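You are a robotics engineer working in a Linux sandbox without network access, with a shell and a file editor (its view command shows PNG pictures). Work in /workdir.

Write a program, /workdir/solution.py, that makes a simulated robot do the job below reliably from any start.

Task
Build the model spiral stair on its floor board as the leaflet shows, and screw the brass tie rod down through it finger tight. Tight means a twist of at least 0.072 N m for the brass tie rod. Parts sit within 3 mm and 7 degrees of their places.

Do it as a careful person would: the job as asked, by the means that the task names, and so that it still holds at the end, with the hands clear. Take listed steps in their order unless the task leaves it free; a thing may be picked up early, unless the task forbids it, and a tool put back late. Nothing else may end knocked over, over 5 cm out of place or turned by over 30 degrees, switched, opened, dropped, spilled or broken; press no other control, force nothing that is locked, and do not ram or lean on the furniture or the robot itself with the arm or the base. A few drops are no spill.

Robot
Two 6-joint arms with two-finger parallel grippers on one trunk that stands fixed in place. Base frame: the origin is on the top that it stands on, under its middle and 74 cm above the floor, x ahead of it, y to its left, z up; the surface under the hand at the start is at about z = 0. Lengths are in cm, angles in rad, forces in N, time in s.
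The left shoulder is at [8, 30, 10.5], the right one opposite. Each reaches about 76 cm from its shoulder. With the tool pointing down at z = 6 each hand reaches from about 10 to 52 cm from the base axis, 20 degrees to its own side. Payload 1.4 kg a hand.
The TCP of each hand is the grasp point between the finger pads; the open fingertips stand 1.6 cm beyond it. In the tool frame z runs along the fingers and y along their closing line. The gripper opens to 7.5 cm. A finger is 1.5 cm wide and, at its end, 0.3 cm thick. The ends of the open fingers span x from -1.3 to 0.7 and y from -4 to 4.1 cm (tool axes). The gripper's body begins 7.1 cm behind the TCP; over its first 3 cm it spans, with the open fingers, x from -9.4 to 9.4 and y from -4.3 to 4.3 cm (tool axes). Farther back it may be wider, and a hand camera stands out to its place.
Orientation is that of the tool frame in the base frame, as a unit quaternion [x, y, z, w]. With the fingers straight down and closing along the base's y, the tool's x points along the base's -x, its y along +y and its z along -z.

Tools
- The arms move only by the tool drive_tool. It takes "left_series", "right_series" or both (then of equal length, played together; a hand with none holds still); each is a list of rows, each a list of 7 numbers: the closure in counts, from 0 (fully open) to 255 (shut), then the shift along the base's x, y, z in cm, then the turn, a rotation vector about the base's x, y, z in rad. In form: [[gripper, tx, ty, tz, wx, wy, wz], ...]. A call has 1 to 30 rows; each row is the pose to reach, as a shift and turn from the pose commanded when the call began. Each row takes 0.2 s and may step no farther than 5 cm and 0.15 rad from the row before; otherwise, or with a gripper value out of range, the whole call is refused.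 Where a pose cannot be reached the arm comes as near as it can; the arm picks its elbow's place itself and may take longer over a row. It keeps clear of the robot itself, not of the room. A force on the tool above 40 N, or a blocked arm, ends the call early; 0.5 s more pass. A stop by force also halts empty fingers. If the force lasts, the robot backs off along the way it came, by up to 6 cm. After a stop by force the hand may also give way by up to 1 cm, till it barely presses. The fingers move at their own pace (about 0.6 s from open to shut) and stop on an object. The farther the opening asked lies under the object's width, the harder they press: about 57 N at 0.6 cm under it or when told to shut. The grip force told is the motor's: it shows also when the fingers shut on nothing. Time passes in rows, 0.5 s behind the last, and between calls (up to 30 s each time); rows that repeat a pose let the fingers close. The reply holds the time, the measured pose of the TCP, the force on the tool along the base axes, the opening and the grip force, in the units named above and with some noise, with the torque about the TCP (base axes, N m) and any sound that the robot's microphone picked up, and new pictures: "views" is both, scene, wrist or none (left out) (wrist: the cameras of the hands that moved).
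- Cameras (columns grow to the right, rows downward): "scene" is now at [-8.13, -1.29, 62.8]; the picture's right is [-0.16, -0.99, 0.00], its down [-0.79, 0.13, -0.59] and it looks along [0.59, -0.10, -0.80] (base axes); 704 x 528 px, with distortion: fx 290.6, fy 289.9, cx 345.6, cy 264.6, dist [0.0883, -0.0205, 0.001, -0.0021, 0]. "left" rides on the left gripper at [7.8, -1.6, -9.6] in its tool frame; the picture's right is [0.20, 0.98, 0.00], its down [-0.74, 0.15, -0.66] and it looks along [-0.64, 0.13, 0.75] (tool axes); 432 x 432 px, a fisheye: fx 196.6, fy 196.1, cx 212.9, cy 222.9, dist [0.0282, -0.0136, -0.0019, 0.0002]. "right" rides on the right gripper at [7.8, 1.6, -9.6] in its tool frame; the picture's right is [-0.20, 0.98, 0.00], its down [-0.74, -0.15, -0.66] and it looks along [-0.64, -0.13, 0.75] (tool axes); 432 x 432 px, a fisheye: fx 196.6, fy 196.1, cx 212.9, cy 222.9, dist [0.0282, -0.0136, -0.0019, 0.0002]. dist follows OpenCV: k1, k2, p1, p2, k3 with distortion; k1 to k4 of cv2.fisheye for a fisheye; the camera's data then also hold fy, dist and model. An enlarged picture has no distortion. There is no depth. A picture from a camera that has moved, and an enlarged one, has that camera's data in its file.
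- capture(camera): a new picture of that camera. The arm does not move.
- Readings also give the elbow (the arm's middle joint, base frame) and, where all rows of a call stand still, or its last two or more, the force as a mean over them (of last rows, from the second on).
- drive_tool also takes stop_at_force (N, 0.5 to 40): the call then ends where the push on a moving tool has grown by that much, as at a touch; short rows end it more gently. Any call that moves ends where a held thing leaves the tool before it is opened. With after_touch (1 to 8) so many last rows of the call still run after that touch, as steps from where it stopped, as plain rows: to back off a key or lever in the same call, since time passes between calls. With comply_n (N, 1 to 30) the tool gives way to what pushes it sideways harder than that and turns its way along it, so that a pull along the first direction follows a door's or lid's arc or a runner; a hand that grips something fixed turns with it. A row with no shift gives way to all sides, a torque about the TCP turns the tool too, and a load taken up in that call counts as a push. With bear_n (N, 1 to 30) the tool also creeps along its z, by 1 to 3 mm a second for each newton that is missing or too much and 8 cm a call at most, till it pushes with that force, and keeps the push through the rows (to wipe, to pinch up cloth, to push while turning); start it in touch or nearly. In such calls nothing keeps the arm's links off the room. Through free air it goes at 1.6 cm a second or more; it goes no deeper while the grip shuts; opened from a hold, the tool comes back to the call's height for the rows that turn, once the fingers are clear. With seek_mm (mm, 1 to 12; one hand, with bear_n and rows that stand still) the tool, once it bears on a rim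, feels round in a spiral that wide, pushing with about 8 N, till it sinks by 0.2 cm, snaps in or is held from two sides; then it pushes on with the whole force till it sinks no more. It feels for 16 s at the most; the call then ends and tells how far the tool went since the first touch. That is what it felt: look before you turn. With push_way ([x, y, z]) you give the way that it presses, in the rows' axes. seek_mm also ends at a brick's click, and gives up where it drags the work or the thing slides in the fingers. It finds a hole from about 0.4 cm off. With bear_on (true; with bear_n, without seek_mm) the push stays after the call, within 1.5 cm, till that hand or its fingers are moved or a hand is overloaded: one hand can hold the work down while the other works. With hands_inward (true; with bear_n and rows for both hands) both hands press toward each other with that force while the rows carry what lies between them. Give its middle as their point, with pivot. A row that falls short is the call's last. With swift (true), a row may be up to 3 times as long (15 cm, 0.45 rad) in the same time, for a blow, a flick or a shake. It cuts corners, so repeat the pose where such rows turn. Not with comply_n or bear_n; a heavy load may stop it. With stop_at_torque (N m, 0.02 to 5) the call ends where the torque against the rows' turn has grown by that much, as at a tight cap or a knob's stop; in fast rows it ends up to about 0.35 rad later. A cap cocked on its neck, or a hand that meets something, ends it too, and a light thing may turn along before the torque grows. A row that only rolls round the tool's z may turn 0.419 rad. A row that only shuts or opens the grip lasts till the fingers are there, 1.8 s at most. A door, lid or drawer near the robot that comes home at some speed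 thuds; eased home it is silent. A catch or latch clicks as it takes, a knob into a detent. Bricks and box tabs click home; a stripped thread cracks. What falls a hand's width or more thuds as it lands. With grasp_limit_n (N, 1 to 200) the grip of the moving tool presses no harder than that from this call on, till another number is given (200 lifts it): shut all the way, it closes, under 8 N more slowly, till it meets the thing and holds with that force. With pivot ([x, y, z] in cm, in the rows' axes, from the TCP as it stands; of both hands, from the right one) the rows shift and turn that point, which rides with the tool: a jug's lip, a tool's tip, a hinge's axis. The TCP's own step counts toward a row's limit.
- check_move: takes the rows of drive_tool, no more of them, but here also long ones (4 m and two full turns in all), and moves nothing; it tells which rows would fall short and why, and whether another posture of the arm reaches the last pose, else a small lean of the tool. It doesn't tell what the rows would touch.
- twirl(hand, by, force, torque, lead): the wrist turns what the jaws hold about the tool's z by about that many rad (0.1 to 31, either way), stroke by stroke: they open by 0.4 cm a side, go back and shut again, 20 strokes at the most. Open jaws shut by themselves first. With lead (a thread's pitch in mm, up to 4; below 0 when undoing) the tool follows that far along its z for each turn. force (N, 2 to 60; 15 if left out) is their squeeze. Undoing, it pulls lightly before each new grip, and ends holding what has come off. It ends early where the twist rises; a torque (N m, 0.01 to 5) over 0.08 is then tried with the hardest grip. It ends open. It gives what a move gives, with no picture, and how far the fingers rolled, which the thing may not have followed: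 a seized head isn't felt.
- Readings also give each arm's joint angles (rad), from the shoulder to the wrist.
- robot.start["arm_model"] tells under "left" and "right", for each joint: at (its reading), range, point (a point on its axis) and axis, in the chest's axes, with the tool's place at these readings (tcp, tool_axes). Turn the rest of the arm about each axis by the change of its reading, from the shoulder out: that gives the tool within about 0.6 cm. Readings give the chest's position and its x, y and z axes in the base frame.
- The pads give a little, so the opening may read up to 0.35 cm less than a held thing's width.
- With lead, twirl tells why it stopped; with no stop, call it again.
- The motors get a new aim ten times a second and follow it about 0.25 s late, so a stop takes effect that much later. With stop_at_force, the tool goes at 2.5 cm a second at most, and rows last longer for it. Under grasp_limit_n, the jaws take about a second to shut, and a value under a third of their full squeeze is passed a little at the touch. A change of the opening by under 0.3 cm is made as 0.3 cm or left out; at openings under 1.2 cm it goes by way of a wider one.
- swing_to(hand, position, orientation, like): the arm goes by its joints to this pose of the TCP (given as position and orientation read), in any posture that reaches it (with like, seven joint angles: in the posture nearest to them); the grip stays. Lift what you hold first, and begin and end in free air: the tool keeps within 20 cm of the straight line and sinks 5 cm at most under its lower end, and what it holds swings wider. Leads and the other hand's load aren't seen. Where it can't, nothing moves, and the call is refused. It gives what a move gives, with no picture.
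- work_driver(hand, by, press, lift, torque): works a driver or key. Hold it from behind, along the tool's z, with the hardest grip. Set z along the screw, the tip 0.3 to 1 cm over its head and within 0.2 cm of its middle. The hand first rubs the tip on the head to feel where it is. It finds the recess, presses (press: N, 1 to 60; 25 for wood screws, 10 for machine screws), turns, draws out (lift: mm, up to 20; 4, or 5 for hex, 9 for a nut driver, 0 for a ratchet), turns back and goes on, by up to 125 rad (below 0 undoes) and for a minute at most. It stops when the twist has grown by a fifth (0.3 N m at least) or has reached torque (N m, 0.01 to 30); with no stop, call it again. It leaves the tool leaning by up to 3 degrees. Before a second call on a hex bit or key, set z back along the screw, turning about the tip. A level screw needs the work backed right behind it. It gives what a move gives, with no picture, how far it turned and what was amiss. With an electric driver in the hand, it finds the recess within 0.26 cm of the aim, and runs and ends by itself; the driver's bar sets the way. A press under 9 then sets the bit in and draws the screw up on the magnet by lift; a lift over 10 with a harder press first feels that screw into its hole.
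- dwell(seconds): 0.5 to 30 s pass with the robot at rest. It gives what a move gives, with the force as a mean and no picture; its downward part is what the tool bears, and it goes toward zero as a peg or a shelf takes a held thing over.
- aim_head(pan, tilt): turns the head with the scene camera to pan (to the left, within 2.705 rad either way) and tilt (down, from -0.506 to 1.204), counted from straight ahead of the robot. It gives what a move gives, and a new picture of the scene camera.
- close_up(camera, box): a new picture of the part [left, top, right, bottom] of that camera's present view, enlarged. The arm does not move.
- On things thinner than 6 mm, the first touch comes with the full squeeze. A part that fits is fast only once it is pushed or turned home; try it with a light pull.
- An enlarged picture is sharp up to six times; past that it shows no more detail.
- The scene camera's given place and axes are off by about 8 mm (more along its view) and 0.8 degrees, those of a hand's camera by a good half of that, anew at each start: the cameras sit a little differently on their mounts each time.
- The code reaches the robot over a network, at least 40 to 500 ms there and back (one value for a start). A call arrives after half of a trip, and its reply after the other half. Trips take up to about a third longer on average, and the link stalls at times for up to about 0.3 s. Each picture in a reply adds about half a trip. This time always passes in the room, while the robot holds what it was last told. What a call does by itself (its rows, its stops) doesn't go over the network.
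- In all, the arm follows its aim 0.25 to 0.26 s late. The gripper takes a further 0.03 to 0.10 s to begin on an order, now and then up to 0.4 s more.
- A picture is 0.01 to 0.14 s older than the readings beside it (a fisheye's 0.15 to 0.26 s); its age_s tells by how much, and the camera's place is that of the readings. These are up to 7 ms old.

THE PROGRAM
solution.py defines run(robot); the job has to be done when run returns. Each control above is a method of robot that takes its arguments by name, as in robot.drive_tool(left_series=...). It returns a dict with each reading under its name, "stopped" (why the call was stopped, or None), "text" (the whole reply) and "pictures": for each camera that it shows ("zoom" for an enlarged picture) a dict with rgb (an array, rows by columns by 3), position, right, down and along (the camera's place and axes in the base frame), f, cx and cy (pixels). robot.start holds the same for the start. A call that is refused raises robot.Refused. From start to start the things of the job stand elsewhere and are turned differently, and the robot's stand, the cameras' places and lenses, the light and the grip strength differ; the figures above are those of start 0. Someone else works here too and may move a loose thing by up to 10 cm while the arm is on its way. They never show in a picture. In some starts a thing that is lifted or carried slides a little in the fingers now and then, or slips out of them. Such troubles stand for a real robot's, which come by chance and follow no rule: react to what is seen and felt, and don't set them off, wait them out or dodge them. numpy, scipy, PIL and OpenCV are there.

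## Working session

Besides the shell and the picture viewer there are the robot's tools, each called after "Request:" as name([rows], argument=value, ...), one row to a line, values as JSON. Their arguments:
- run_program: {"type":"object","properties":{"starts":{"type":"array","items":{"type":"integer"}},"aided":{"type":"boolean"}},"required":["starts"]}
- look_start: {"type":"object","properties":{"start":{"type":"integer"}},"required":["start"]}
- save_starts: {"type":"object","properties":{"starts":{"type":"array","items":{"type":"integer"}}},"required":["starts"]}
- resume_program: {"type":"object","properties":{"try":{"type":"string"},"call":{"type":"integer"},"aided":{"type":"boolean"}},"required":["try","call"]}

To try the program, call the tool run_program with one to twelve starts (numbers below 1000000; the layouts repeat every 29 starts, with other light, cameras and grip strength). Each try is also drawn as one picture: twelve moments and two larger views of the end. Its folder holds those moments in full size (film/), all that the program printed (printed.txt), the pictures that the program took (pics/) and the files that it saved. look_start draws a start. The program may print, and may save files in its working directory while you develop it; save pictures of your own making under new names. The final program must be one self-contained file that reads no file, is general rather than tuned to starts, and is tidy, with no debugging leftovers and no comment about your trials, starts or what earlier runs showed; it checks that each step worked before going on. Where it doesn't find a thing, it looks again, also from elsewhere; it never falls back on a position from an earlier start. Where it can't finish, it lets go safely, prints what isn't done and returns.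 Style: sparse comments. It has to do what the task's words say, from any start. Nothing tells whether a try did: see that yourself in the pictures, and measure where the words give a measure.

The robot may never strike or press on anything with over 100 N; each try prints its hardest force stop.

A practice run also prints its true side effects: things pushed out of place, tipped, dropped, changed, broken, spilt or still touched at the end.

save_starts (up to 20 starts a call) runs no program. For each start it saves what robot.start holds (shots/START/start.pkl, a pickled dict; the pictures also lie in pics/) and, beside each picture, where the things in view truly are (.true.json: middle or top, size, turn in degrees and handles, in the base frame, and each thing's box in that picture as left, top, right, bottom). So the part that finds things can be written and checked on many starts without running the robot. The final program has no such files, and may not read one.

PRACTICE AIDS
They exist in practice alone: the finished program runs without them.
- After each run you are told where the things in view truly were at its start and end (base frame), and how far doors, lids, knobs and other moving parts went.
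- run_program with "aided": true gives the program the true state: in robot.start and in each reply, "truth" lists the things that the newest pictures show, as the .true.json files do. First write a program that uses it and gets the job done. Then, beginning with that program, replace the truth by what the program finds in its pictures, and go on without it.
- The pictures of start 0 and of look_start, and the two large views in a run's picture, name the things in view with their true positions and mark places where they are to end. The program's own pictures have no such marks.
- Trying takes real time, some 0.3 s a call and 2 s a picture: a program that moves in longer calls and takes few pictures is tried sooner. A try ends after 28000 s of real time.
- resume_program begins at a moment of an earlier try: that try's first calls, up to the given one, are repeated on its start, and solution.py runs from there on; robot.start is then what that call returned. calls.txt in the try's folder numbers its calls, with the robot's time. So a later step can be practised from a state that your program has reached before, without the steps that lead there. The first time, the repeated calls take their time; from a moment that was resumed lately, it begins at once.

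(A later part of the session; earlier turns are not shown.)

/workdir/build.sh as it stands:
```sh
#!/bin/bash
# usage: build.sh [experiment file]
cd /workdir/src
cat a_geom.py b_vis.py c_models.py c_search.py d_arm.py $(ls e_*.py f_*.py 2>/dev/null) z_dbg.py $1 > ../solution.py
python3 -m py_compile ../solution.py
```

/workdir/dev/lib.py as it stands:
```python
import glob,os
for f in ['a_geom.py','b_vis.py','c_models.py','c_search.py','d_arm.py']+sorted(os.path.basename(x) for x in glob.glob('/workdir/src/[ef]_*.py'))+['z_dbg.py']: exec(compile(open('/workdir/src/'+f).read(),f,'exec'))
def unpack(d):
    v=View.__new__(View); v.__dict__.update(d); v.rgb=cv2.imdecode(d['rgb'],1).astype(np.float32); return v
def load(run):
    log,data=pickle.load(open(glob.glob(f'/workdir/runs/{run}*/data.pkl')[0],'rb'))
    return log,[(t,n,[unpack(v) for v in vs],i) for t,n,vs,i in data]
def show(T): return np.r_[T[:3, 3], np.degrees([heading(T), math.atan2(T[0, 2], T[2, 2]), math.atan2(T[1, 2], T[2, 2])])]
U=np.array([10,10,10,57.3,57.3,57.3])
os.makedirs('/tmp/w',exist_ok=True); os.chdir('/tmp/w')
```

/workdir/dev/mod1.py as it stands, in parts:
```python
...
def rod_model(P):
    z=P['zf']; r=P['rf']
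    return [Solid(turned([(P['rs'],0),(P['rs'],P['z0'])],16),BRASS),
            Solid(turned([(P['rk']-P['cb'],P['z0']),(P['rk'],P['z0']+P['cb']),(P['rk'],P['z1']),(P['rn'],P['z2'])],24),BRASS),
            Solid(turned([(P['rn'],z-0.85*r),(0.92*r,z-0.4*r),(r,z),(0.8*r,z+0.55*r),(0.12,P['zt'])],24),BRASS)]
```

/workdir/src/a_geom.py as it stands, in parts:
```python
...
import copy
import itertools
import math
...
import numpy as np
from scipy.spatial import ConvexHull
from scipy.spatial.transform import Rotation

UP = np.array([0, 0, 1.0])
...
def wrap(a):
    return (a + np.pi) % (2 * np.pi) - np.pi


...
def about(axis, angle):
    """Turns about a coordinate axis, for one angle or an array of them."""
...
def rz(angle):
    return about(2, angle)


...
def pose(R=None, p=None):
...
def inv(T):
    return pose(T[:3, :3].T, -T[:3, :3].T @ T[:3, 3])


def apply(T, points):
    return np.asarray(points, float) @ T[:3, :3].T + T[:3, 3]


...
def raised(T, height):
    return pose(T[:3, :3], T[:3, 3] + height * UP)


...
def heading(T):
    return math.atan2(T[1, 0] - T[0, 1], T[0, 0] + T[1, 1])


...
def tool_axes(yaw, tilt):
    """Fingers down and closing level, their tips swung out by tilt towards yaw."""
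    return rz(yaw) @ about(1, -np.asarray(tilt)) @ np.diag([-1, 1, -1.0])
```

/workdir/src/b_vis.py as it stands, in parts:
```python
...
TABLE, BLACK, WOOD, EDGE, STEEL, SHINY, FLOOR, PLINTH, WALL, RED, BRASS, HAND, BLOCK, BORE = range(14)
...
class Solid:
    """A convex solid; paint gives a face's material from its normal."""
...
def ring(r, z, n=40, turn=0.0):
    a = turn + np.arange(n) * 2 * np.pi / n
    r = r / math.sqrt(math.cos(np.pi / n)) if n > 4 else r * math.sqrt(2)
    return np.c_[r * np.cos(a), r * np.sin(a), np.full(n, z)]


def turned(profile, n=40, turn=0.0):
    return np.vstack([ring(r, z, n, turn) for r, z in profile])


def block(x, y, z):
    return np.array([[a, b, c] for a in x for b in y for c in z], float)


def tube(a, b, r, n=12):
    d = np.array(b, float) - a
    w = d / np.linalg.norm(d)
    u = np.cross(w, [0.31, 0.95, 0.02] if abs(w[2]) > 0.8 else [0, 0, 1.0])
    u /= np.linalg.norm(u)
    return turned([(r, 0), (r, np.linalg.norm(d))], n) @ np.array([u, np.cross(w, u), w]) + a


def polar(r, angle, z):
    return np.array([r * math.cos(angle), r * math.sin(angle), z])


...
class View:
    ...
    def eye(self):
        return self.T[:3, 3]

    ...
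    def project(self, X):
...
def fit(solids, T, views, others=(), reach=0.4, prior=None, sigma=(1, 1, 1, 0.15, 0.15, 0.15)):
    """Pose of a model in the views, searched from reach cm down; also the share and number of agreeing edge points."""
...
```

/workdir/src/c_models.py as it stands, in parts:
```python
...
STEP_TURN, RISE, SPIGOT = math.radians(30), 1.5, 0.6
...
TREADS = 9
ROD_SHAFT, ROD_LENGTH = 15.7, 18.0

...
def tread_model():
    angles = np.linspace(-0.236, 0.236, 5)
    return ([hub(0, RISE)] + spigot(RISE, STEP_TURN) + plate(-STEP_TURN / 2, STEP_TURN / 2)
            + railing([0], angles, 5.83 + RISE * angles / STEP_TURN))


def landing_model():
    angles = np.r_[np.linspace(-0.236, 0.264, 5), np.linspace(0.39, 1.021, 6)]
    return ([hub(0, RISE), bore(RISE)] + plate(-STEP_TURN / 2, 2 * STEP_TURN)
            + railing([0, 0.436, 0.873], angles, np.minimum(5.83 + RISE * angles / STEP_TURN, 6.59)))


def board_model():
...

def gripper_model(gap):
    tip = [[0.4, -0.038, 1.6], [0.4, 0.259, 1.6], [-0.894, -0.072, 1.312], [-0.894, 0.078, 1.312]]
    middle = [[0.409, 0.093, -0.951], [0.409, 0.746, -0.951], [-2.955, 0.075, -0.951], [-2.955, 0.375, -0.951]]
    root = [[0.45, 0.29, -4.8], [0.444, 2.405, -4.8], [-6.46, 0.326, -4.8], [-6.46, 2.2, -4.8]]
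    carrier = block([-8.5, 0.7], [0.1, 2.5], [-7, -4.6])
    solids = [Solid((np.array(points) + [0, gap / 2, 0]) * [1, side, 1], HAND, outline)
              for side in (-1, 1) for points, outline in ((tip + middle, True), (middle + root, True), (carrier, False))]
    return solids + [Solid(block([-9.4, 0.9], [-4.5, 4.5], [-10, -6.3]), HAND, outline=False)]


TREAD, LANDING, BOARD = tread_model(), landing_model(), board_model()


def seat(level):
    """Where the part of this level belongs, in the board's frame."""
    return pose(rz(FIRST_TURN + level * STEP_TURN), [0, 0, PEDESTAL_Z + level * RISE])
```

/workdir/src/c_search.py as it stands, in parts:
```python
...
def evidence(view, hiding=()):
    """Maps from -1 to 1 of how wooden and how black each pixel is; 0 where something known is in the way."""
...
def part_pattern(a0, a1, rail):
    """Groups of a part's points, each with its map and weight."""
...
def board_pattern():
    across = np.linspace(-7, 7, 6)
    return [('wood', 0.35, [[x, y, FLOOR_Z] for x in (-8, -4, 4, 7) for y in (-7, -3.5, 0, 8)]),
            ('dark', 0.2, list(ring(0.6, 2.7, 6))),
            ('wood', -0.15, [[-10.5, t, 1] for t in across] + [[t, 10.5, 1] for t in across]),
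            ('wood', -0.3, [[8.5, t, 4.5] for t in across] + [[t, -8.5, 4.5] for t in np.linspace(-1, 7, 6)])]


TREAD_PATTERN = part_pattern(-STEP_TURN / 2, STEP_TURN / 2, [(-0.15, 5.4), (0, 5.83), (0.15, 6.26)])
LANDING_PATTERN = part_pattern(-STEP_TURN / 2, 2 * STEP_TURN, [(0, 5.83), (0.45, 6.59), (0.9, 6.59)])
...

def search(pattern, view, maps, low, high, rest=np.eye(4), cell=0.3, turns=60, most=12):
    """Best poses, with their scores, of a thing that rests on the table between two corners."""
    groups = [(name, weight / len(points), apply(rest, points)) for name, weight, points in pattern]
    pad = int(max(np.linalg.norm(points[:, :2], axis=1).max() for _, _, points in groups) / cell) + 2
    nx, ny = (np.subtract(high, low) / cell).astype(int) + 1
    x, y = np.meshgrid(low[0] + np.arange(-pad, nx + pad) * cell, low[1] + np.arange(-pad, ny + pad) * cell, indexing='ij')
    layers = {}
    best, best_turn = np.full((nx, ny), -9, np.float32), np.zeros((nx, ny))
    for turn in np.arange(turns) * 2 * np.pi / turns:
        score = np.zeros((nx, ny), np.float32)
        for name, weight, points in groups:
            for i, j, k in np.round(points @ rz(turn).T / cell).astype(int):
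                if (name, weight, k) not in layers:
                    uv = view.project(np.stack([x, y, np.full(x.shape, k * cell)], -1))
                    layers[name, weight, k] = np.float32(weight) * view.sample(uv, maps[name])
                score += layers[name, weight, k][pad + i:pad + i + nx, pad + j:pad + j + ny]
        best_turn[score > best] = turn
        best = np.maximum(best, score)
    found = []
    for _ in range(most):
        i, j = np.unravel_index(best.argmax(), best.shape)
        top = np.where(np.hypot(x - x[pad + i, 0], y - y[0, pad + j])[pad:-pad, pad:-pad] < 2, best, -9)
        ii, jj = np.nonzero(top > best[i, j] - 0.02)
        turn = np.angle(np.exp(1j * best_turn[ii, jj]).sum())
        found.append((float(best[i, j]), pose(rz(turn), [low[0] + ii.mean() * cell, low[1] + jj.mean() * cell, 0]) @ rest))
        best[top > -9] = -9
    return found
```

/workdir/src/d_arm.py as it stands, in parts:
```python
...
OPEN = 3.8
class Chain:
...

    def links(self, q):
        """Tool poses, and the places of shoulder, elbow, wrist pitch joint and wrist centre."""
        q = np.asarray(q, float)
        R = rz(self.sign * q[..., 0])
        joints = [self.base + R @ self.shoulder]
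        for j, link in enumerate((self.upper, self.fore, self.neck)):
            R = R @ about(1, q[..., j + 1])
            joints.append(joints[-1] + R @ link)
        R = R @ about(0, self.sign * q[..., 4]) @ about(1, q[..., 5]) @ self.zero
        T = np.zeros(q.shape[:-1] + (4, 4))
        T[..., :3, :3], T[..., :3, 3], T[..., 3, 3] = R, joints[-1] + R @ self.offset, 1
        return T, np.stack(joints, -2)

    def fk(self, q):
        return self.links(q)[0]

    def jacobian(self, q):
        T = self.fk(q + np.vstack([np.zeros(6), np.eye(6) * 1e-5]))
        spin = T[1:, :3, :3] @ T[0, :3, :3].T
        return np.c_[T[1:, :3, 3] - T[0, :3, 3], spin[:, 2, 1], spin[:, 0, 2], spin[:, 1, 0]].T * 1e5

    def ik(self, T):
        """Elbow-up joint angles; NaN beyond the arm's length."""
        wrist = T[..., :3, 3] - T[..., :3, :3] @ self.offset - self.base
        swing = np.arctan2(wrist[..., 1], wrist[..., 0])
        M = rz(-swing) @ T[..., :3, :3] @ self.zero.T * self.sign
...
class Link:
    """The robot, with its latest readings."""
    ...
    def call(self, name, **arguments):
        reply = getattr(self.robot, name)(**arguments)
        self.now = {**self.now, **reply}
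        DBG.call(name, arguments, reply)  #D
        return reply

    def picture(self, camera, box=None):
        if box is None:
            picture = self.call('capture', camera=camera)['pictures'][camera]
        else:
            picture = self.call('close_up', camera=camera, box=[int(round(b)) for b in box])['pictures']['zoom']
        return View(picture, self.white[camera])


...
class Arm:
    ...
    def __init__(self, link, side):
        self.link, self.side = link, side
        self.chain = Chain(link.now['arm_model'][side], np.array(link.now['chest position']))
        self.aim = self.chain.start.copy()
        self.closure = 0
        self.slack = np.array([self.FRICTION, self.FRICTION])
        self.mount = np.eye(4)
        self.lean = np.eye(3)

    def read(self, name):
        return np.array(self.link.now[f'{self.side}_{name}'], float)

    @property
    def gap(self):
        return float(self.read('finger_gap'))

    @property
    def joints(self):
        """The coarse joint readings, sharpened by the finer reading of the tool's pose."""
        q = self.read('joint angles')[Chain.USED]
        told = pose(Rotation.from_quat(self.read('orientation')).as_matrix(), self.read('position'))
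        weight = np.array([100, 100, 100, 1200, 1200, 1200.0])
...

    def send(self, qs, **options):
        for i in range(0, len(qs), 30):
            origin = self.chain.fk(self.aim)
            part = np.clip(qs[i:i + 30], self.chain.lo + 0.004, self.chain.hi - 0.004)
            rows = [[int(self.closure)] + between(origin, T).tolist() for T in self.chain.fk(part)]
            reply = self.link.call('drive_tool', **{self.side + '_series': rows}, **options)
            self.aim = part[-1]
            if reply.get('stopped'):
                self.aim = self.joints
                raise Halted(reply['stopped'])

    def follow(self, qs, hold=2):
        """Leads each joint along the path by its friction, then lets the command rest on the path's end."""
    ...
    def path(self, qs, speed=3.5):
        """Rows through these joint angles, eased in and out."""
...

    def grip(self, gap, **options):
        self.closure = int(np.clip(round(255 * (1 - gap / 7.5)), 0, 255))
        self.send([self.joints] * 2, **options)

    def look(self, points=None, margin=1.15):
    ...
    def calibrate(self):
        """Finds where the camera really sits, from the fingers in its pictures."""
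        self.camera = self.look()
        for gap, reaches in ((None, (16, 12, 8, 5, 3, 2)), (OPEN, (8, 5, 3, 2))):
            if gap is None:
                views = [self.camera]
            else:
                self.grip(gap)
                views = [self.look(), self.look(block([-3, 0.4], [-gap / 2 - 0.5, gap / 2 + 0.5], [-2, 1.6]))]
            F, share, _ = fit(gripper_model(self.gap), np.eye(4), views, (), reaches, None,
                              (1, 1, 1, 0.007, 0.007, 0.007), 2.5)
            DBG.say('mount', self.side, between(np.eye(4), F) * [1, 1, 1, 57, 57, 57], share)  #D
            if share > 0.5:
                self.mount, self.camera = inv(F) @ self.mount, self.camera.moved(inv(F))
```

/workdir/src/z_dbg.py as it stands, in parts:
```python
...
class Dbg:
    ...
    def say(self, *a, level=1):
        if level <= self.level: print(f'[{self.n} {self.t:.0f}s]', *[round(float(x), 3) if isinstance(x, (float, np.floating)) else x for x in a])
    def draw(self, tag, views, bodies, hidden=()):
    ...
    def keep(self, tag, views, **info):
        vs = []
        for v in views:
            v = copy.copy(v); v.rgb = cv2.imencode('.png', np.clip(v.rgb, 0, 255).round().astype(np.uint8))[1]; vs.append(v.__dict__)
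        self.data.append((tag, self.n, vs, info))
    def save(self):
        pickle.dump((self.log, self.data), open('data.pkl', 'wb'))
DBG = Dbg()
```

View /tmp/w/d0000_rod.jpg

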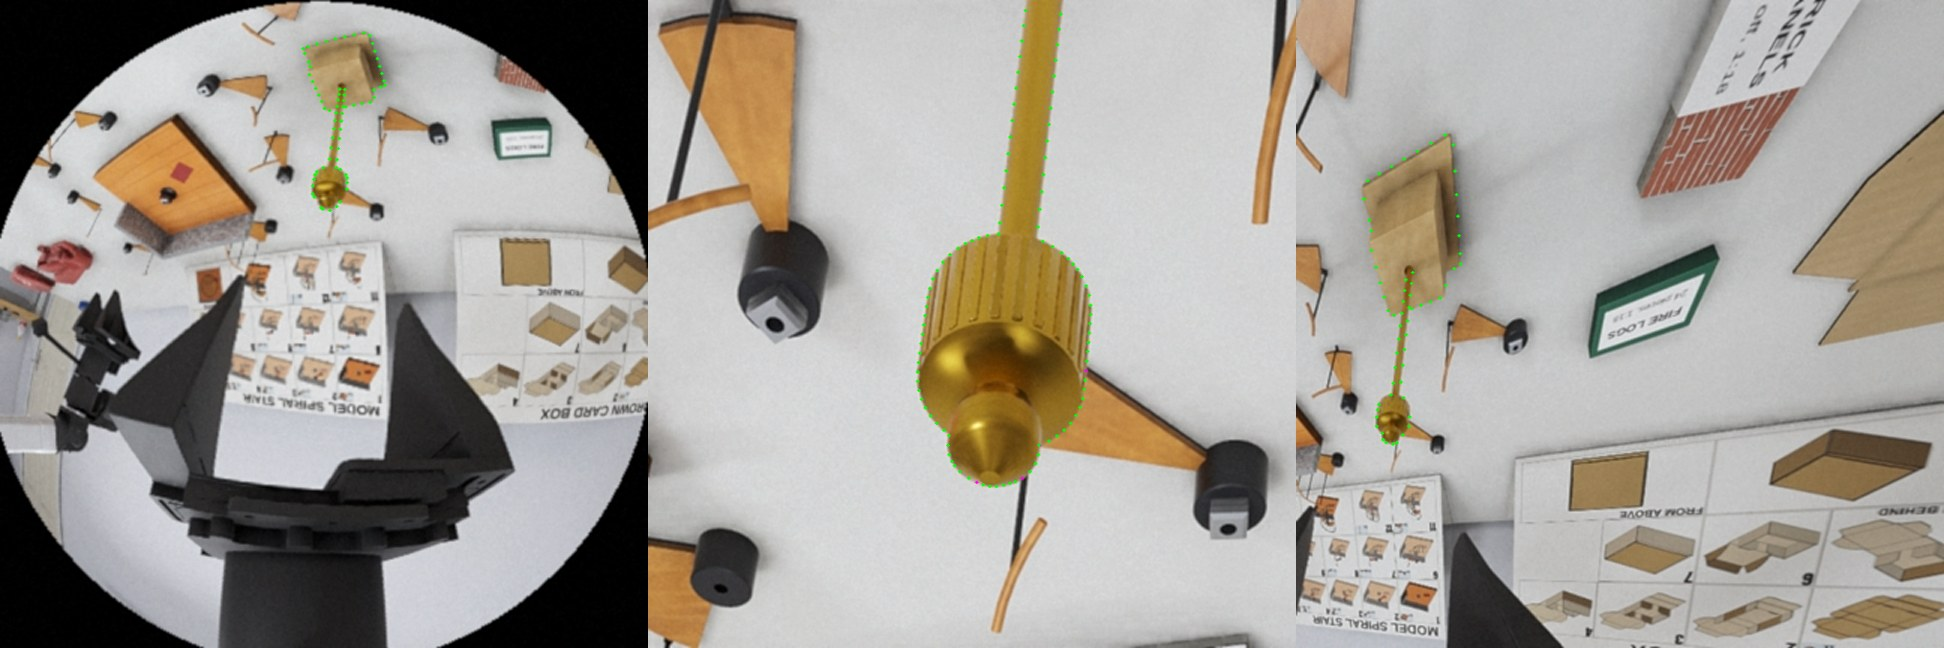

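```bash
cd /workdir/src && python3 - <<'E'
p='c_models.py'; s=open(p).read()
s=s.replace('''TREAD, LANDING, BOARD = tread_model(), landing_model(), board_model()
''','''def rod_model():
    knob = [(0.75, ROD_SHAFT), (0.8, ROD_SHAFT + 0.05), (0.8, ROD_SHAFT + 1.02), (0.27, ROD_SHAFT + 1.25)]
    finial = [(0.27, 17.1), (0.426, 17.29), (0.426, 17.53), (0.245, 17.72), (0.06, 17.92)]
    return [Solid(turned(profile, 24), BRASS) for profile in ([(0.19, 0), (0.19, ROD_SHAFT)], knob, finial)]


def stand_model():
    return [Solid(block([-2, 2], [-2, 2], [0.5, STAND_Z]), BLOCK), Solid(block([-2.9, 2.9], [-2.9, 2.9], [0, 0.5]), BLOCK)]
''')
s=s.replace("ROD_SHAFT, ROD_LENGTH = 15.7, 18.0","ROD_SHAFT, ROD_FOOT, STAND_Z = 15.7, 0.6, 5.4")
s+='''

def dots(solids, cell):
    """Balls, as rows of place and radius, that cover the solids' surfaces."""
    points = []
    for s in solids:
        corners = s.points[ConvexHull(s.points).simplices]
        n = int(2 * s.radius / cell * 2) + 2
        mix = np.array([[i, j, n - i - j] for i in range(n + 1) for j in range(n + 1 - i)]) / n
        points.append((mix @ corners).reshape(-1, 3))
    points = np.vstack(points)
    _, group = np.unique(np.floor(points / cell + 0.5), axis=0, return_inverse=True)
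    count = np.bincount(group.ravel())
    return np.c_[np.stack([np.bincount(group.ravel(), c) / count for c in points.T], 1), np.full(len(count), 0.35 * cell)]


def carried(T, balls):
    return np.c_[apply(T, balls[:, :3]), balls[:, 3]]


def placed(solids, T):
    """The solids moved by T, to be joined to others as one model."""
    copies = [copy.copy(s) for s in solids]
    for s in copies:
        s.points, s.centre, s.normals = apply(T, s.points), apply(T, s.centre), s.normals @ T[:3, :3].T
        s.offsets = s.offsets + s.normals @ T[:3, 3]
    return copies
'''
open(p,'w').write(s)
p='c_search.py'; s=open(p).read()
i=s.index('TREAD_PATTERN ='); j=s.index('def search(')
s=s[:i]+'''def rod_pattern():
    return [('wood', 0.3, list(ring(0.35, 16.3, 5))),
            ('rail', 0.25, [[0, 0, z] for z in np.arange(7, 15.5, 1.2)]),
            ('wood', 0.2, list(ring(1.2, 3.5, 6))),
            ('wood', -0.25, list(ring(1.7, 16.3, 8)) + list(ring(1.3, 12, 8)))]


class Kind:
    def __init__(self, name, solids, pattern, cell=0.9, fan=(0, 0)):
        self.name, self.solids, self.pattern, self.fan = name, solids, pattern, fan
        self.balls = dots(solids, cell)


TREAD = Kind('tread', tread_model(), part_pattern(-STEP_TURN / 2, STEP_TURN / 2, [(-0.15, 5.4), (0, 5.83), (0.15, 6.26)]),
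             fan=(-STEP_TURN / 2, STEP_TURN / 2))
LANDING = Kind('landing', landing_model(), part_pattern(-STEP_TURN / 2, 2 * STEP_TURN, [(0, 5.83), (0.45, 6.59), (0.9, 6.59)]),
               fan=(-STEP_TURN / 2, 2 * STEP_TURN))
BOARD = Kind('floor board', board_model(), board_pattern(), 1.6)
ROD = Kind('tie rod', rod_model(), rod_pattern())
STAND = Kind('rod stand', stand_model(), None, 1.6)


'''+s[j:]
open(p,'w').write(s)

p='d_arm.py'; s=open(p).read()
s=s.replace('''        self.lean = np.eye(3)
''','''        self.lean, self.offset = np.eye(3), np.zeros(3)
        self.camera = None
''',1)
i=s.index('    @property\n    def tool(self)'); j=s.index('    def send(')
s=s[:i]+'''    def links(self, q):
        """As the chain gives them, but with the lean and offset that the camera has shown."""
        T, joints = self.chain.links(q)
        T = T @ pose(self.lean)
        T[..., :3, 3] += self.offset
        return T, joints + self.offset

    @property
    def tool(self):
        return self.links(self.joints)[0]

    def solve(self, T):
        T = T @ pose(self.lean.T)
        T[..., :3, 3] -= self.offset
        return self.chain.ik(T)

    def anchor(self, seen, known):
        """Corrects lean and offset so that a pose seen in the tool's frame falls on its known pose."""
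        true, told = known @ inv(seen), self.chain.fk(self.joints)
        self.lean, self.offset = told[:3, :3].T @ true[:3, :3], true[:3, 3] - told[:3, 3]

    def body(self):
        return gripper_model(round(self.gap, 1)), np.eye(4)

'''+s[j:]
s=s.replace('''        for gap, reaches in ((None, (16, 12, 8, 5, 3, 2)), (OPEN, (8, 5, 3, 2))):''','''        for gap, reach in ((None, 1.0), (OPEN, 0.2)):''')
s=s.replace('''            F, share, _ = fit(gripper_model(self.gap), np.eye(4), views, (), reaches, None,
                              (1, 1, 1, 0.007, 0.007, 0.007), 2.5)''','''            F, share, _ = fit(*self.body(), views, (), reach, None, (1, 1, 1, 0.004, 0.004, 0.004))''')
s=s.replace('''    def grip(self, gap, **options):
        self.closure = int(np.clip(round(255 * (1 - gap / 7.5)), 0, 255))
        self.send([self.joints] * 2, **options)
''','''    def grip(self, gap, rows=2, **options):
        self.closure = int(np.clip(round(255 * (1 - gap / 7.5)), 0, 255))
        self.send([self.joints] * rows, **options)
''')
open(p,'w').write(s)
p='c_models.py'; s=open(p).read()
s=s.replace("def gripper_model(gap):","@functools.lru_cache(None)\ndef gripper_model(gap):"); open(p,'w').write(s)
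p='a_geom.py'; s=open(p).read()
s=s.replace("import itertools","import functools\nimport itertools").replace("from scipy.spatial import ConvexHull","from scipy.sparse.csgraph import dijkstra\nfrom scipy.spatial import ConvexHull"); open(p,'w').write(s)
E
cat > e_plan.py <<'E'
# ---------------------------------------------------------------- keeping clear

def gripper_boxes(side, gap):
    g, cam = gap / 2, 1.7 if side == 'right' else -1.7
    spans = np.array([[-1.7, 0.45, -g - 0.5, g + 0.5, 0.4, 1.6], [-3.1, 0.45, -g - 0.8, g + 0.8, -1.2, 0.4],
                      [-4.7, 0.45, -g - 1.6, g + 1.6, -3, -1.2], [-6.3, 0.45, -g - 2.4, g + 2.4, -4.7, -3],
                      [-8.5, 0.7, -g - 2.5, g + 2.5, -7, -4.6], [-9.4, 0.9, -4.5, 4.5, -10.1, -6.3],
                      [-9, -1, -4, 4, -17, -10], [-1, 7, cam / 2 - 1.3, cam / 2 + 1.3, -14.5, -10],
                      [6.4, 10, cam - 1.7, cam + 1.7, -12, -8.4]])
    return spans.reshape(-1, 3, 2).mean(2), np.diff(spans.reshape(-1, 3, 2))[..., 0] / 2


def box_distance(points, middles, halves):
    return np.sqrt(np.square(np.maximum(np.abs(points[:, None] - middles) - halves, 0)).sum(2)).min(1)


def strung(a, b, radius):
    n = int(np.linalg.norm(np.subtract(b, a)) / (0.6 * radius)) + 2
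    return np.c_[np.linspace(a, b, n), np.full(n, radius)]


class Room:
    """Obstacles as balls, over the table and in front of the leaning leaflets."""
    CLUTTER, LEAFLET_SLOPE = 2.5, 0.5

    def __init__(self, balls, back):
        self.balls, self.back = balls, back

    def clearance(self, arm, qs, gap, load=None, low=False):
        """Least distance at each row of joint angles; with low, fingers and load may go down to the table."""
        T, joints = arm.links(np.atleast_2d(qs))
        R, p = T[:, :3, :3], T[:, :3, 3]
        middles, halves = gripper_boxes(arm.side, gap)
        corners = (middles[:, None] + halves[:, None] * block([-1, 1], [-1, 1], [-1, 1])).reshape(-1, 3)
        if load is not None:
            corners = np.vstack([load[:, :3], corners])
        outer = corners @ R.transpose(0, 2, 1) + p[:, None]
        room = np.minimum(outer[:, -40 if low else 0:, 2].min(1) - self.CLUTTER,
                          (self.back + self.LEAFLET_SLOPE * outer[..., 2] - outer[..., 0]).min(1))

        span = np.linalg.norm(corners - [0, 0, -6], axis=1).max() + 4
        i, j = np.nonzero(cdist(p - 6 * R[:, :, 2], self.balls[:, :3]) - self.balls[:, 3] < span)
        local = np.einsum('nk,nkl->nl', self.balls[j, :3] - p[i], R[i])
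        distance = box_distance(local, middles, halves)
        if load is not None and len(local):
            distance = np.minimum(distance, cdist(local, load[:, :3]).min(1) - load[0, 3])
        np.minimum.at(room, i, distance - self.balls[j, 3])

        along = np.linspace(0, 1, 6)[:, None, None]
        upper = joints[:, 0] + along * (joints[:, 1] - joints[:, 0])
        own = np.einsum('snk,nkl->snl', upper - p, R).reshape(-1, 3)
        room = np.minimum(room, box_distance(own, middles, halves).reshape(6, -1).min(0) - 4.0)
        fore = np.vstack([joints[:, k] + along * (joints[:, k + 1] - joints[:, k]) for k in (1, 2)])
        tall = self.balls[self.balls[:, 2] + self.balls[:, 3] > fore[..., 2].min() - 10]
        if len(tall):
            room = np.minimum(room, (cdist(fore.reshape(-1, 3), tall[:, :3]) - tall[:, 3]).min(1).reshape(12, -1).min(0) - 4.2)
        return np.minimum(room, 4.0)

    def route(self, arm, goal, gap, load=None):
        """Corners of a free path through joint space, or None."""
        start = arm.joints
        rng = np.random.default_rng(1)
        ends = np.array([start, goal])
        at_ends = self.clearance(arm, ends, gap, load)

        def apart(A, B):
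            return (cdist(arm.chain.fk(A)[:, :3, 3], arm.chain.fk(B)[:, :3, 3]) + 12 * cdist(A, B, 'chebyshev'))

        def free(qs, margin):
            need = np.minimum(margin, (at_ends - 0.3 + 0.12 * apart(qs, ends)).min(1))
            return self.clearance(arm, qs, gap, load) >= need

        for margin, count in ((2.5, 0), (2.5, 250), (2.0, 600), (1.2, 900)):
            share = np.clip(rng.uniform(-0.5, 1.5, (count, 1)), 0, 1)
            T = arm.chain.fk(start + share * (goal - start))
            spread = rng.choice([3, 6, 12], count)[:, None]
            T[:, :3, 3] += np.c_[rng.normal(size=(count, 2)) * spread, rng.uniform(0, 14, count)]
            out = rz(np.arctan2(T[:, 1, 3] - arm.chain.base[1], T[:, 0, 3] - arm.chain.base[0]))
            T[:, :3, :3] = (out @ about(1, -rng.uniform(0, 0.5, count)) @ rz(rng.normal(size=count) * 0.3)
                            @ out.transpose(0, 2, 1) @ T[:, :3, :3])
            vias = arm.chain.ik(T)
            vias = vias[arm.chain.spare(vias) > 0.06]
            nodes = np.vstack([ends, vias[free(vias, margin + 0.3)][:200] if len(vias) else vias])
            cost = apart(nodes, nodes) + 8
            checked = set()
            for _ in range(350):
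                lengths, before = dijkstra(cost, indices=1, return_predecessors=True)
                if np.isinf(lengths[0]):
                    break
                way = [0]
                while way[-1] != 1:
                    way.append(before[way[-1]])
                for a, b in zip(way, way[1:]):
                    if (a, b) not in checked:
                        if not free(np.linspace(nodes[a], nodes[b], 2 + int(cost[a, b] / 2)), margin).all():
                            cost[a, b] = cost[b, a] = np.inf
                            break
                        checked.add((a, b))
                else:
                    return nodes[way[1:]]
        return None


# ---------------------------------------------------------------- grasps of a hub

class Grasps:
    """All ways to take a part by its hub: tool poses in the part's frame, each with a cost of its own."""

    def __init__(self, kind):
        yaw, tilt = (a.ravel() for a in np.meshgrid(np.radians(np.arange(0, 360, 15)), [0.27, 0.42, 0.56, 0.7]))
        middle, half = np.mean(kind.fan), np.ptp(kind.fan) / 2
        over_plate = np.abs(np.abs(wrap(yaw - middle)) - np.pi / 2) < half + 0.55
        R = tool_axes(yaw, tilt)
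        corner = np.c_[-0.4 * np.cos(yaw), -0.4 * np.sin(yaw), np.where(over_plate, 0.6, 0.35)]
        T = np.array([pose(r, c - r @ [0.4, 0, 1.6]) for r, c in zip(R, corner)])
        railing = kind.balls[kind.balls[:, 2] > 0.8]
        railing = railing[np.hypot(railing[:, 0], railing[:, 1]) > 4, :3]
        room = np.array([min(box_distance(apply(inv(raised(t, h)), railing), *gripper_boxes(side, OPEN)).min()
                             for h in (0, 1.5, 3) for side in ('left', 'right')) for t in T])
        hidden = np.clip(np.abs(wrap(yaw + np.pi - middle + 0.25)) - 1.7, 0, 2)
        cost = 3 * np.abs(tilt - 0.42) + 0.6 * over_plate + 0.9 * hidden + 1 / np.clip(room, 0.1, 2.5)
        self.poses, self.cost = T[room > 0.9], cost[room > 0.9]


GRASPS = {kind: Grasps(kind) for kind in (TREAD, LANDING)}


def effort(arm, room, stages, grasps, loads=None):
    """How awkward each grasp is while its part goes through these poses; infinite where it can't be done."""
    qs = arm.solve(np.array(stages)[:, None] @ grasps)
    spare = arm.chain.spare(qs).min(0)
    clear = np.zeros(len(grasps))
    ok = spare > 0.07
    if ok.any():
        clear[ok] = room.clearance(arm, qs[:, ok].reshape(-1, 6), OPEN, low=True).reshape(len(stages), -1).min(0)
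    reach = np.linalg.norm(stages[0][:2, 3] - arm.chain.base[:2])
    cost = 0.25 / np.clip(spare, 0.01, 0.4) + 2 / np.clip(clear, 0.01, 3) + (max(reach - 34, 0) / 9) ** 2
    return np.where(ok & (clear > 0.6), cost, np.inf)
E
sed -i 's/^from scipy.spatial.transform import Rotation/from scipy.spatial.distance import cdist\nfrom scipy.spatial.transform import Rotation/' a_geom.py
cat > f_1world.py <<'E'
# ---------------------------------------------------------------- what stands where

class Thing:
    def __init__(self, kind, T):
        self.kind, self.T = kind, T

    @property
    def body(self):
        return self.kind.solids, self.T

    @property
    def balls(self):
        return carried(self.T, self.kind.balls)


def upright(T, z=0.0):
    return pose(rz(heading(T)), [T[0, 3], T[1, 3], z])


def detect(kind, view, known, low, high, most=6, rest=np.eye(4)):
    """Things of this kind that the view shows between two corners of the table, the surest first."""
    found = []
    maps = evidence(view, known)
    for score, T in search(kind.pattern, view, maps, low, high, rest, turns=1 if kind is ROD else 60, most=most):
        if score > 0.45:
            T, share, agree = fit(kind.solids, T, [view], known, 1.0 if kind is BOARD else 0.5,
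                                  sigma=(1, 1, 0.5, 0.03, 0.03, 0.2))
            DBG.say('   detect', kind.name, score, show(T), share, agree, level=2)  #D
            if share > 0.6 and agree > 30 and share + score > 1.3:
                found.append((share + score, T))
    return sorted(found, key=lambda f: -f[0])


class World:
    """The board, the stack on it (in the board's frame), the loose parts and the rod."""
    LOW, HIGH = np.array([0, -50]), np.array([54, 52])

    def __init__(self, link):
        self.link = link
        self.arms = [Arm(link, side) for side in ('left', 'right')]
        self.board = self.rod = self.stand = None
        self.stack, self.parts = [], []

    def stacked(self, levels=None):
        """The parts on the board; with levels, as they will stand when there are so many."""
        poses = self.stack if levels is None else [seat(k) for k in range(levels)]
        return [Thing(TREAD if k < TREADS else LANDING, self.board.T @ T) for k, T in enumerate(poses)]

    def things(self, skip=()):
        every = [self.board, self.rod, self.stand] + self.parts + (self.stacked() if self.board else [])
        return [t for t in every if t is not None and t not in skip]

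    def room(self, arm, things):
        balls = [t.balls for t in things] + [strung([0, 0, 3], [0, 0, 55], 3.3), ring_of_balls([0, 0, 1.5], 3.0, 2.0)]
        for other in self.arms:
            balls.append(strung(other.chain.base + [0, 0, 1], other.chain.base + [0, 0, 9], 4.5))
            if other is not arm:
                T, joints = other.links(other.joints)
                line = np.vstack([joints, apply(T, [[-4.4, 0, -7], [0, 0, -1]])])
                balls += [strung(a, b, 5.0) for a, b in zip(line, line[1:])] + [strung(*apply(T, [[0, 0, -12], [8, 0, -10]]), 3)]
        backs = [t.balls[:, 0].max() + 0.8 for t in self.things()]
        self.back = max(backs + [getattr(self, 'back', 0), self.board.T[0, 3] + 16 if self.board else 46])
        return Room(np.vstack(balls), self.back)

    def arm_bodies(self):
        bodies = []
        for arm in self.arms:
            T, joints = arm.links(arm.joints)
            line = np.vstack([arm.chain.base, joints, apply(T, [[-4.4, 0, -9]])])
            bodies += [([Solid(tube(a, b, 4.2), HAND) for a, b in zip(line, line[1:])], np.eye(4)), (arm.body()[0], T)]
        return bodies

    def scene_views(self):
        """Enlarged pictures that together cover the table, each with the corners of its piece."""
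        whole = self.link.picture('scene')
        xs, ys = np.linspace(self.LOW[0], self.HIGH[0], 3), np.linspace(self.LOW[1], self.HIGH[1], 4)
        for (x0, x1), (y0, y1) in itertools.product(zip(xs, xs[1:]), zip(ys, ys[1:])):
            yield self.scene_zoom(whole, block([x0 - 3, x1 + 3], [y0 - 3, y1 + 3], [0, 7])), (x0, y0), (x1, y1)

    def scene_zoom(self, whole, points):
        uv, size = whole.project(points), np.array([whole.w, whole.h])
        half = size * np.clip((np.ptp(uv, axis=0) / size).max(), 1 / 6, 1) / 2
        middle = np.clip((uv.min(0) + uv.max(0)) / 2, half, size - half)
        return self.link.picture('scene', np.r_[middle - half, middle + half])

    def gather(self, view, low, high, hiding):
        """Adds the parts and the rod that this view shows and that are not known yet."""
        hiding = hiding + [t.body for t in [self.board] + self.stacked()]
        found = [(quality, kind, T) for kind in (TREAD, LANDING) if self.missing(kind)
                 for quality, T in detect(kind, view, hiding, low, high)]
        for quality, kind, T in sorted(found, key=lambda f: -f[0]):
            twins = [p for p in self.parts if np.linalg.norm(p.T[:2, 3] - T[:2, 3]) < 2.5]
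            if all(quality > p.quality + 0.05 for p in twins):
                part = Thing(kind, upright(T))
                part.quality = quality
                self.parts = [p for p in self.parts if p not in twins] + [part]

    def missing(self, kind):
        have = sum(t.kind is kind for t in self.parts + self.stacked())
        return (TREADS if kind is TREAD else 1) - have

    def survey(self):
        """Finds the board, the loose parts and the rod in the scene camera's pictures."""
        hiding = self.arm_bodies()
        whole = self.link.picture('scene')
        guess = max(search(BOARD.pattern, whole, evidence(whole, hiding), self.LOW + 9, self.HIGH - 9, cell=0.6, most=1))[1]
        close = self.scene_zoom(whole, apply(guess, block([-12, 12], [-12, 12], [0, 7])))
        found = detect(BOARD, close, hiding + [t.body for t in (self.stacked() if self.board else [])], guess[:2, 3] - 3, guess[:2, 3] + 3, 2)
        if not found:
            return False
        self.board = Thing(BOARD, upright(found[0][1]))
        level = self.board.T @ inv(found[0][1])
        DBG.say('board', show(found[0][1]))  #D
        DBG.draw('board', [close], [(BOARD.solids, found[0][1])])  #D
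        self.parts = []
        for view, low, high in self.scene_views():
            self.gather(view, low, high, hiding)
            DBG.keep('survey', [view], low=low, high=high)  #D
        guesses = search(ROD.pattern, whole, evidence(whole, hiding + [self.board.body]), self.LOW, self.HIGH, pose(None, ROD_FOOT * UP), turns=1, most=3)
        for score, guess in guesses:
            close = self.scene_zoom(whole, apply(guess, block([-5, 5], [-5, 5], [-1, 20])))
            found = detect(ROD, close, hiding, guess[:2, 3] - 3, guess[:2, 3] + 3, 1, pose(None, ROD_FOOT * UP))
            if found:
                self.rod, self.stand = Thing(ROD, upright(found[0][1], ROD_FOOT)), Thing(STAND, upright(found[0][1]))
                DBG.draw('rod', [close], [(ROD.solids, found[0][1])])  #D
                break
        return True


def ring_of_balls(centre, r, radius):
    return np.c_[ring(r, 0, 10) + centre, np.full(10, radius)]
E
cat >> z_dbg.py <<'E'
def show(T): return np.r_[T[:3, 3], np.degrees([heading(T), math.atan2(T[0, 2], T[2, 2]), math.atan2(T[1, 2], T[2, 2])])]
U = np.array([10, 10, 10, 57.3, 57.3, 57.3])
E
cat > x_exp5.py <<'E'
def park(world, arm):
    side = np.sign(arm.chain.base[1])
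    out = side * 0.95
    return arm.solve(pose(tool_axes(out, 0.45), arm.chain.base + polar(29, out, 25)))
def run(robot):
    t0 = time.time()
    link = Link(robot)
    world = World(link)
    try:
        for arm in world.arms:
            arm.calibrate()
            T = arm.tool
            arm.follow(arm.path([arm.solve(pose(tool_axes(0, 0.2), T[:3, 3] + [0, 0, 6])), arm.solve(pose(tool_axes(0, 0.48), [T[0, 3] - 1, T[1, 3], 25])), park(world, arm)]))
        link.call('aim_head', pan=0, tilt=1.0)
        world.survey()
        print('BOARD', show(world.board.T), 'ROD', world.rod and show(world.rod.T))
        for p in world.parts: print(p.kind.name, apply(p.T, [2.6, 0, 0]), np.degrees(heading(p.T)).round(), round(p.quality, 2))
        print('MISSING', world.missing(TREAD), world.missing(LANDING))
    finally:
        DBG.save()
        print('real', time.time() - t0)
E
../build.sh x_exp5.py; cat > /workdir/dev/t.py <<'E'
import time; t0=time.time()
exec(open('/workdir/dev/lib.py').read())
print(time.time()-t0,[len(k.balls) for k in (TREAD,LANDING,BOARD,ROD,STAND)],[len(g.poses) for g in GRASPS.values()])
E
python3 /workdir/dev/t.py
```

```text
1.8175840377807617 [59, 96, 457, 44, 50] [65, 44]
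```

Request:
run_program(starts=[0,1,2,3,4,5,6,7,8,9,10,11], aided=true)

```text
start 0: the program ran to its end; ended at 28 s after 23 calls; force stops 0; side effects: none; picture: runs/008_start0/film.png
truly, at the start (base frame, cm): stair floor board middle [32.5, -8.0, 3.2], turned -90.0 degrees; stair tread middle [44.3, 15.2, 3.3], turned -130.0 degrees; stair tread middle [15.7, -24.9, 3.3], turned -155.0 degrees; stair tread middle [34.1, 8.7, 3.3], turned 165.0 degrees; stair tread middle [23.8, 8.8, 3.3], turned 57.0 degrees; stair tread middle [17.0, 18.1, 3.3], turned -55.0 degrees; stair tread middle [42.8, -29.6, 3.3], turned 51.0 degrees; stair tread middle [17.2, -9.2, 3.3], turned -127.0 degrees; stair tread middle [26.7, -26.8, 3.3], turned 8.0 degrees; stair tread middle [33.4, 23.6, 3.3], turned -114.0 degrees; stair landing middle [47.1, -1.9, 3.4], turned -101.0 degrees; brass tie rod middle [25.4, 19.1, 9.6], turned 90.0 degrees; fire log pack middle [35.0, 35.0, 0.9], turned -82.0 degrees; brick panel pack middle [24.5, 35.0, 0.8], turned -10.0 degrees; brown card box right lid wing middle [32.5, 45.9, 0.2], turned to 0.0 degrees (shut 90.0, open 0.0); brown card box right back ear middle [23.8, 44.8, 0.2], turned to 0.0 degrees (shut 90.0, open 0.0)
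truly, at the end (base frame, cm): stair floor board middle [32.5, -8.0, 3.2], turned -90.0 degrees; stair tread middle [44.3, 15.2, 3.3], turned -130.0 degrees; stair tread middle [15.7, -24.9, 3.3], turned -155.0 degrees; stair tread middle [34.1, 8.7, 3.3], turned 165.0 degrees; stair tread middle [23.8, 8.8, 3.3], turned 57.0 degrees; stair tread middle [17.0, 18.1, 3.3], turned -55.0 degrees; stair tread middle [42.8, -29.6, 3.3], turned 51.0 degrees; stair tread middle [17.2, -9.2, 3.3], turned -127.0 degrees; stair tread middle [26.7, -26.8, 3.3], turned 8.0 degrees; stair tread middle [33.4, 23.6, 3.3], turned -114.0 degrees; stair landing middle [47.1, -1.9, 3.4], turned -101.0 degrees; brass tie rod middle [25.4, 19.1, 9.6], turned 90.0 degrees; brown card box back wall middle [23.8, 55.0, 0.2], turned to -0.0 degrees (shut 90.0, open 0.0); brown card box middle [14.8, 55.0, 0.2], turned -90.0 degrees; brown card box right back ear middle [23.8, 44.8, 0.2], turned to 0.0 degrees (shut 90.0, open 0.0); brown card box lid middle [32.3, 55.0, 0.2], turned to -0.0 degrees (shut 90.0, open 0.0)
truly, parts that move: brown card box right lid wing turns from 90 (shut) to 0 (open) degrees: 0 at the start, 0 to 0 on the way, 0 at the end; brown card box right back ear turns from 90 (shut) to 0 (open) degrees: 0 at the start, 0 to 0 on the way, 0 at the end; brown card box back wall turns from 90 (shut) to 0 (open) degrees: -0 at the start, -0 to -0 on the way, -0 at the end; brown card box lid turns from 90 (shut) to 0 (open) degrees: -0 at the start, -0 to -0 on the way, -0 at the end
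tread 0.998 [  17.39  -23.      0.42 -155.17   -0.51   -0.45] 0.981 202
[15 18s]    detect tread 0.994 [ 23.59 -26.51   0.17   8.36   0.17  -1.18] 0.973 180
[15 18s]    detect landing 0.682 [ 17.43 -22.88  -0.16 174.52  -1.25  -0.73] 0.375 95
[15 18s]    detect landing 0.569 [ 23.63 -26.54   0.12   8.34   0.01  -1.05] 0.422 125
[16 18s]    detect tread 0.958 [22.    7.45  0.79 56.84  0.31 -1.1 ] 0.979 230
[16 18s]    detect tread 0.841 [  18.22   -6.36    0.78 -127.9    -0.27   -1.05] 0.988 245
[16 18s]    detect landing 0.533 [22.09  7.47  0.65 56.76  0.07 -1.  ] 0.423 152
[16 18s]    detect landing 0.502 [  18.26   -6.38    0.66 -128.17   -0.34   -1.03] 0.503 173
[17 18s]    detect tread 0.94 [ 15.26  21.2    0.86 -55.31   0.32  -1.35] 0.944 185
[17 18s]    detect landing 0.663 [ 15.43  21.35   0.44 -82.88   0.22  -1.59] 0.415 110
[18 18s]    detect tread 0.945 [ 40.56 -31.01   0.18  50.89   0.06  -1.25] 0.977 211
[18 18s]    detect landing 0.641 [ 40.96 -31.28  -0.32   6.9   -1.15  -0.87] 0.436 160
[19 18s]    detect tread 0.984 [ 36.35   8.79   0.8  164.99  -0.2   -0.91] 0.938 272
[19 18s]    detect tread 0.904 [  45.87   18.01    0.87 -130.44    0.     -1.48] 0.921 246
[19 18s]    detect tread 0.779 [ 45.99   1.71   0.2  -57.11  -0.24  -0.57] 0.474 120
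[19 18s]    detect landing 0.645 [ 36.61   8.86   0.45 139.86  -1.28  -1.37] 0.334 133
[19 18s]    detect landing 0.6 [  46.48   18.2     0.08 -154.92   -0.78   -1.45] 0.354 143
[19 18s]    detect landing 0.488 [ 47.35   1.48   0.08 -75.63  -0.98  -0.58] 0.396 172
[20 18s]    detect tread 0.988 [  46.04   18.07    0.66 -130.24    0.03   -1.43] 0.978 219
[20 18s]    detect tread 0.931 [  34.45   27.09    0.76 -113.5     0.18   -1.53] 0.88 212
[20 18s]    detect landing 0.645 [  34.81   27.25    0.17 -120.13   -0.75   -1.65] 0.281 99
[20 18s]    detect landing 0.638 [  46.43   18.18    0.14 -154.94   -0.67   -1.36] 0.367 126
[21 18s]    detect tie rod 0.641 [22.66 18.41  0.55 -1.87  0.42  0.05] 0.298 65
[22 18s]    detect tie rod 0.607 [26.19 20.47  0.71  0.59 -0.6  -0.37] 0.667 152
BOARD [31.77 -7.22  0.   -0.16  0.    0.  ] ROD None
tread [ 15.03 -24.09   0.  ] -155.0 1.98
tread [ 26.16 -26.13   0.  ] 8.0 1.97
tread [23.42  9.62  0.  ] 57.0 1.94
tread [16.63 -8.41  0.  ] -128.0 1.83
tread [16.74 19.06  0.  ] -55.0 1.88
tread [ 42.2  -28.99   0.  ] 51.0 1.92
tread [33.84  9.46  0.  ] 165.0 1.92
tread [44.36 16.09  0.  ] -130.0 1.97
tread [33.42 24.7   0.  ] -114.0 1.81
MISSING 0 1
real 37.49561786651611

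start 1: the program ran to its end; ended at 18 s after 23 calls; force stops 0; side effects: none; picture: runs/008_start1/film.png
truly, at the start (base frame, cm): stair floor board middle [34.3, 4.5, 3.2], turned -96.0 degrees; stair tread middle [15.9, 17.3, 3.3], turned -27.0 degrees; stair tread middle [44.2, 33.5, 3.3], turned 93.0 degrees; stair tread middle [20.5, 27.8, 3.3], turned -159.0 degrees; stair tread middle [42.5, 22.4, 3.3], turned -67.0 degrees; stair tread middle [18.5, 3.6, 3.3], turned -156.0 degrees; stair tread middle [32.8, 25.0, 3.3], turned 71.0 degrees; stair tread middle [15.8, -9.5, 3.3], turned -126.0 degrees; stair tread middle [22.4, 46.3, 3.3], turned 158.0 degrees; stair landing middle [40.4, -12.4, 3.4], turned -91.0 degrees; brass tie rod middle [25.4, 39.1, 9.6], turned 90.0 degrees; red doll t-shirt middle [35.8, -37.8, 2.0], its own corners (two of the hem, then the upper outer ends) [[31.4, -35.7, 0.1], [34.6, -36.1, 0.2], [29.6, -34.8, 0.3], [38.9, -43.2, 0.1]], the middle of its top edge [36.6, -30.9, 0.2], 28% lying open; leaflet middle [62.4, 14.0, 13.3], turned -90.0 degrees; fire log pack middle [35.0, 55.0, 0.9], turned -82.0 degrees; brick panel pack middle [24.5, 55.0, 0.8], turned -10.0 degrees; brown card box right lid wing middle [32.5, 65.9, 0.2], turned to 0.0 degrees (shut 90.0, open 0.0)
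truly, at the end (base frame, cm): stair floor board middle [34.3, 4.5, 3.2], turned -96.0 degrees; stair tread middle [15.8, 36.5, 3.3], turned -140.0 degrees; stair tread middle [15.9, 17.3, 3.3], turned -27.0 degrees; stair tread middle [44.2, 33.5, 3.3], turned 93.0 degrees; stair tread middle [20.5, 27.8, 3.3], turned -159.0 degrees; stair tread middle [42.5, 22.4, 3.3], turned -67.0 degrees; stair tread middle [18.5, 3.6, 3.3], turned -156.0 degrees; stair tread middle [32.8, 25.0, 3.3], turned 71.0 degrees; stair tread middle [15.8, -9.5, 3.3], turned -126.0 degrees; stair tread middle [22.4, 46.3, 3.3], turned 158.0 degrees; stair landing middle [40.4, -12.4, 3.4], turned -91.0 degrees; brass tie rod middle [25.4, 39.1, 9.6], turned 90.0 degrees; brick panel pack middle [24.5, 55.0, 0.8], turned -10.0 degrees; brown card box right back ear middle [23.8, 64.8, 0.2], turned to 0.0 degrees (shut 90.0, open 0.0); fire log pack middle [35.0, 55.0, 0.9], turned -82.0 degrees; brown card box right side middle [14.8, 64.8, 0.2], turned to -0.0 degrees (shut 90.0, open 0.0)
truly, parts that move: brown card box right lid wing turns from 90 (shut) to 0 (open) degrees: 0 at the start, 0 to 0 on the way, 0 at the end; brown card box right back ear turns from 90 (shut) to 0 (open) degrees: 0 at the start, 0 to 0 on the way, 0 at the end; brown card box right side turns from 90 (shut) to 0 (open) degrees: -0 at the start, -0 to -0 on the way, -0 at the end
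83.61  0.34  0.59] 0.55 737
[13 14s] board [34.72  2.56 -1.13 -6.46  0.22  0.82]
[16 14s]    detect tread 0.994 [ 13.94  16.66  -0.76 -27.34   0.19   0.78] 0.963 231
[16 14s]    detect tread 0.85 [  17.36   -8.97   -0.32 -127.03    0.19    1.27] 0.974 227
[16 14s]    detect tread 0.815 [  21.01    2.85   -0.47 -157.04    0.32    0.81] 0.977 217
[16 14s]    detect landing 0.647 [  20.98    2.84   -0.39 -171.63    0.38    0.64] 0.311 92
[16 14s]    detect landing 0.582 [ 13.69  16.62  -0.2  -54.62  -1.56   1.23] 0.319 115
[16 14s]    detect landing 0.549 [  17.45   -9.     -0.49 -143.31   -0.55    1.32] 0.349 112
[17 14s]    detect tread 0.892 [  23.12   26.52   -0.26 -159.82    0.28    0.25] 0.978 176
[17 14s]    detect tread 0.847 [ 24.78  42.48  -0.05 157.27  -0.29  -0.24] 0.979 92
[17 14s]    detect tread 0.697 [  18.06   35.73   -0.2  -141.21   -0.01    0.61] 0.654 106
[17 14s]    detect tread 0.575 [13.13 31.37  0.06 32.37 -0.39 -0.23] 0.244 44
[17 14s]    detect landing 0.6 [  24.28   41.67    0.07 -112.59    0.04    0.12] 0.178 48
[17 14s]    detect landing 0.6 [ 23.05  26.53  -0.22 162.24   0.95   0.2 ] 0.273 67
[17 14s]    detect landing 0.525 [ 17.98  35.73  -0.18 179.25   0.44   0.56] 0.455 55
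[19 14s]    detect tread 0.847 [ 38.26 -11.5   -0.16 -73.46  -0.09  -1.57] 0.5 140
[19 14s]    detect landing 1.0 [ 38.83 -11.65  -0.97 -91.51   0.2    0.75] 0.993 445
[20 14s]    detect tread 0.994 [44.09 28.28 -0.47 92.32 -0.3   0.11] 0.886 186
[20 14s]    detect tread 0.994 [32.11 20.35 -0.76 70.95 -0.04  0.41] 0.895 204
[20 14s]    detect tread 0.956 [ 41.25  22.57  -0.41 -67.53   0.17   0.79] 0.898 194
[20 14s]    detect tread 0.701 [33.92 48.57 -0.01 20.55  0.52  0.14] 0.183 36
[20 14s]    detect tread 0.552 [32.76 50.67 -0.06 -7.92 -0.18 -0.11] 0.163 33
[21 14s]    detect tie rod 0.787 [24.97 35.76  0.58 -7.39 -0.75  0.95] 0.559 142
[22 14s]    detect tie rod 0.595 [50.56 52.64  0.62 -0.2   0.56  0.23] 0.128 35
[23 14s]    detect tie rod 0.484 [38.69  6.51  0.5   0.56 -0.4   0.69] 0.186 46
BOARD [34.72  2.56  0.   -6.46  0.    0.  ] ROD None
tread [16.25 15.47  0.  ] -27.0 1.96
tread [ 15.8  -11.05   0.  ] -127.0 1.82
tread [18.62  1.83  0.  ] -157.0 1.79
tread [20.68 25.63  0.  ] -160.0 1.87
tread [22.38 43.48  0.  ] 157.0 1.83
tread [16.03 34.1   0.  ] -141.0 1.35
landing [ 38.76 -14.25   0.  ] -92.0 1.99
tread [32.96 22.81  0.  ] 71.0 1.89
tread [43.99 30.88  0.  ] 92.0 1.88
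tread [42.24 20.17  0.  ] -68.0 1.85
MISSING 0 0
real 28.929003477096558

start 2: the program ran to its end; ended at 26 s after 23 calls; force stops 0; side effects: none; picture: runs/008_start2/film.png
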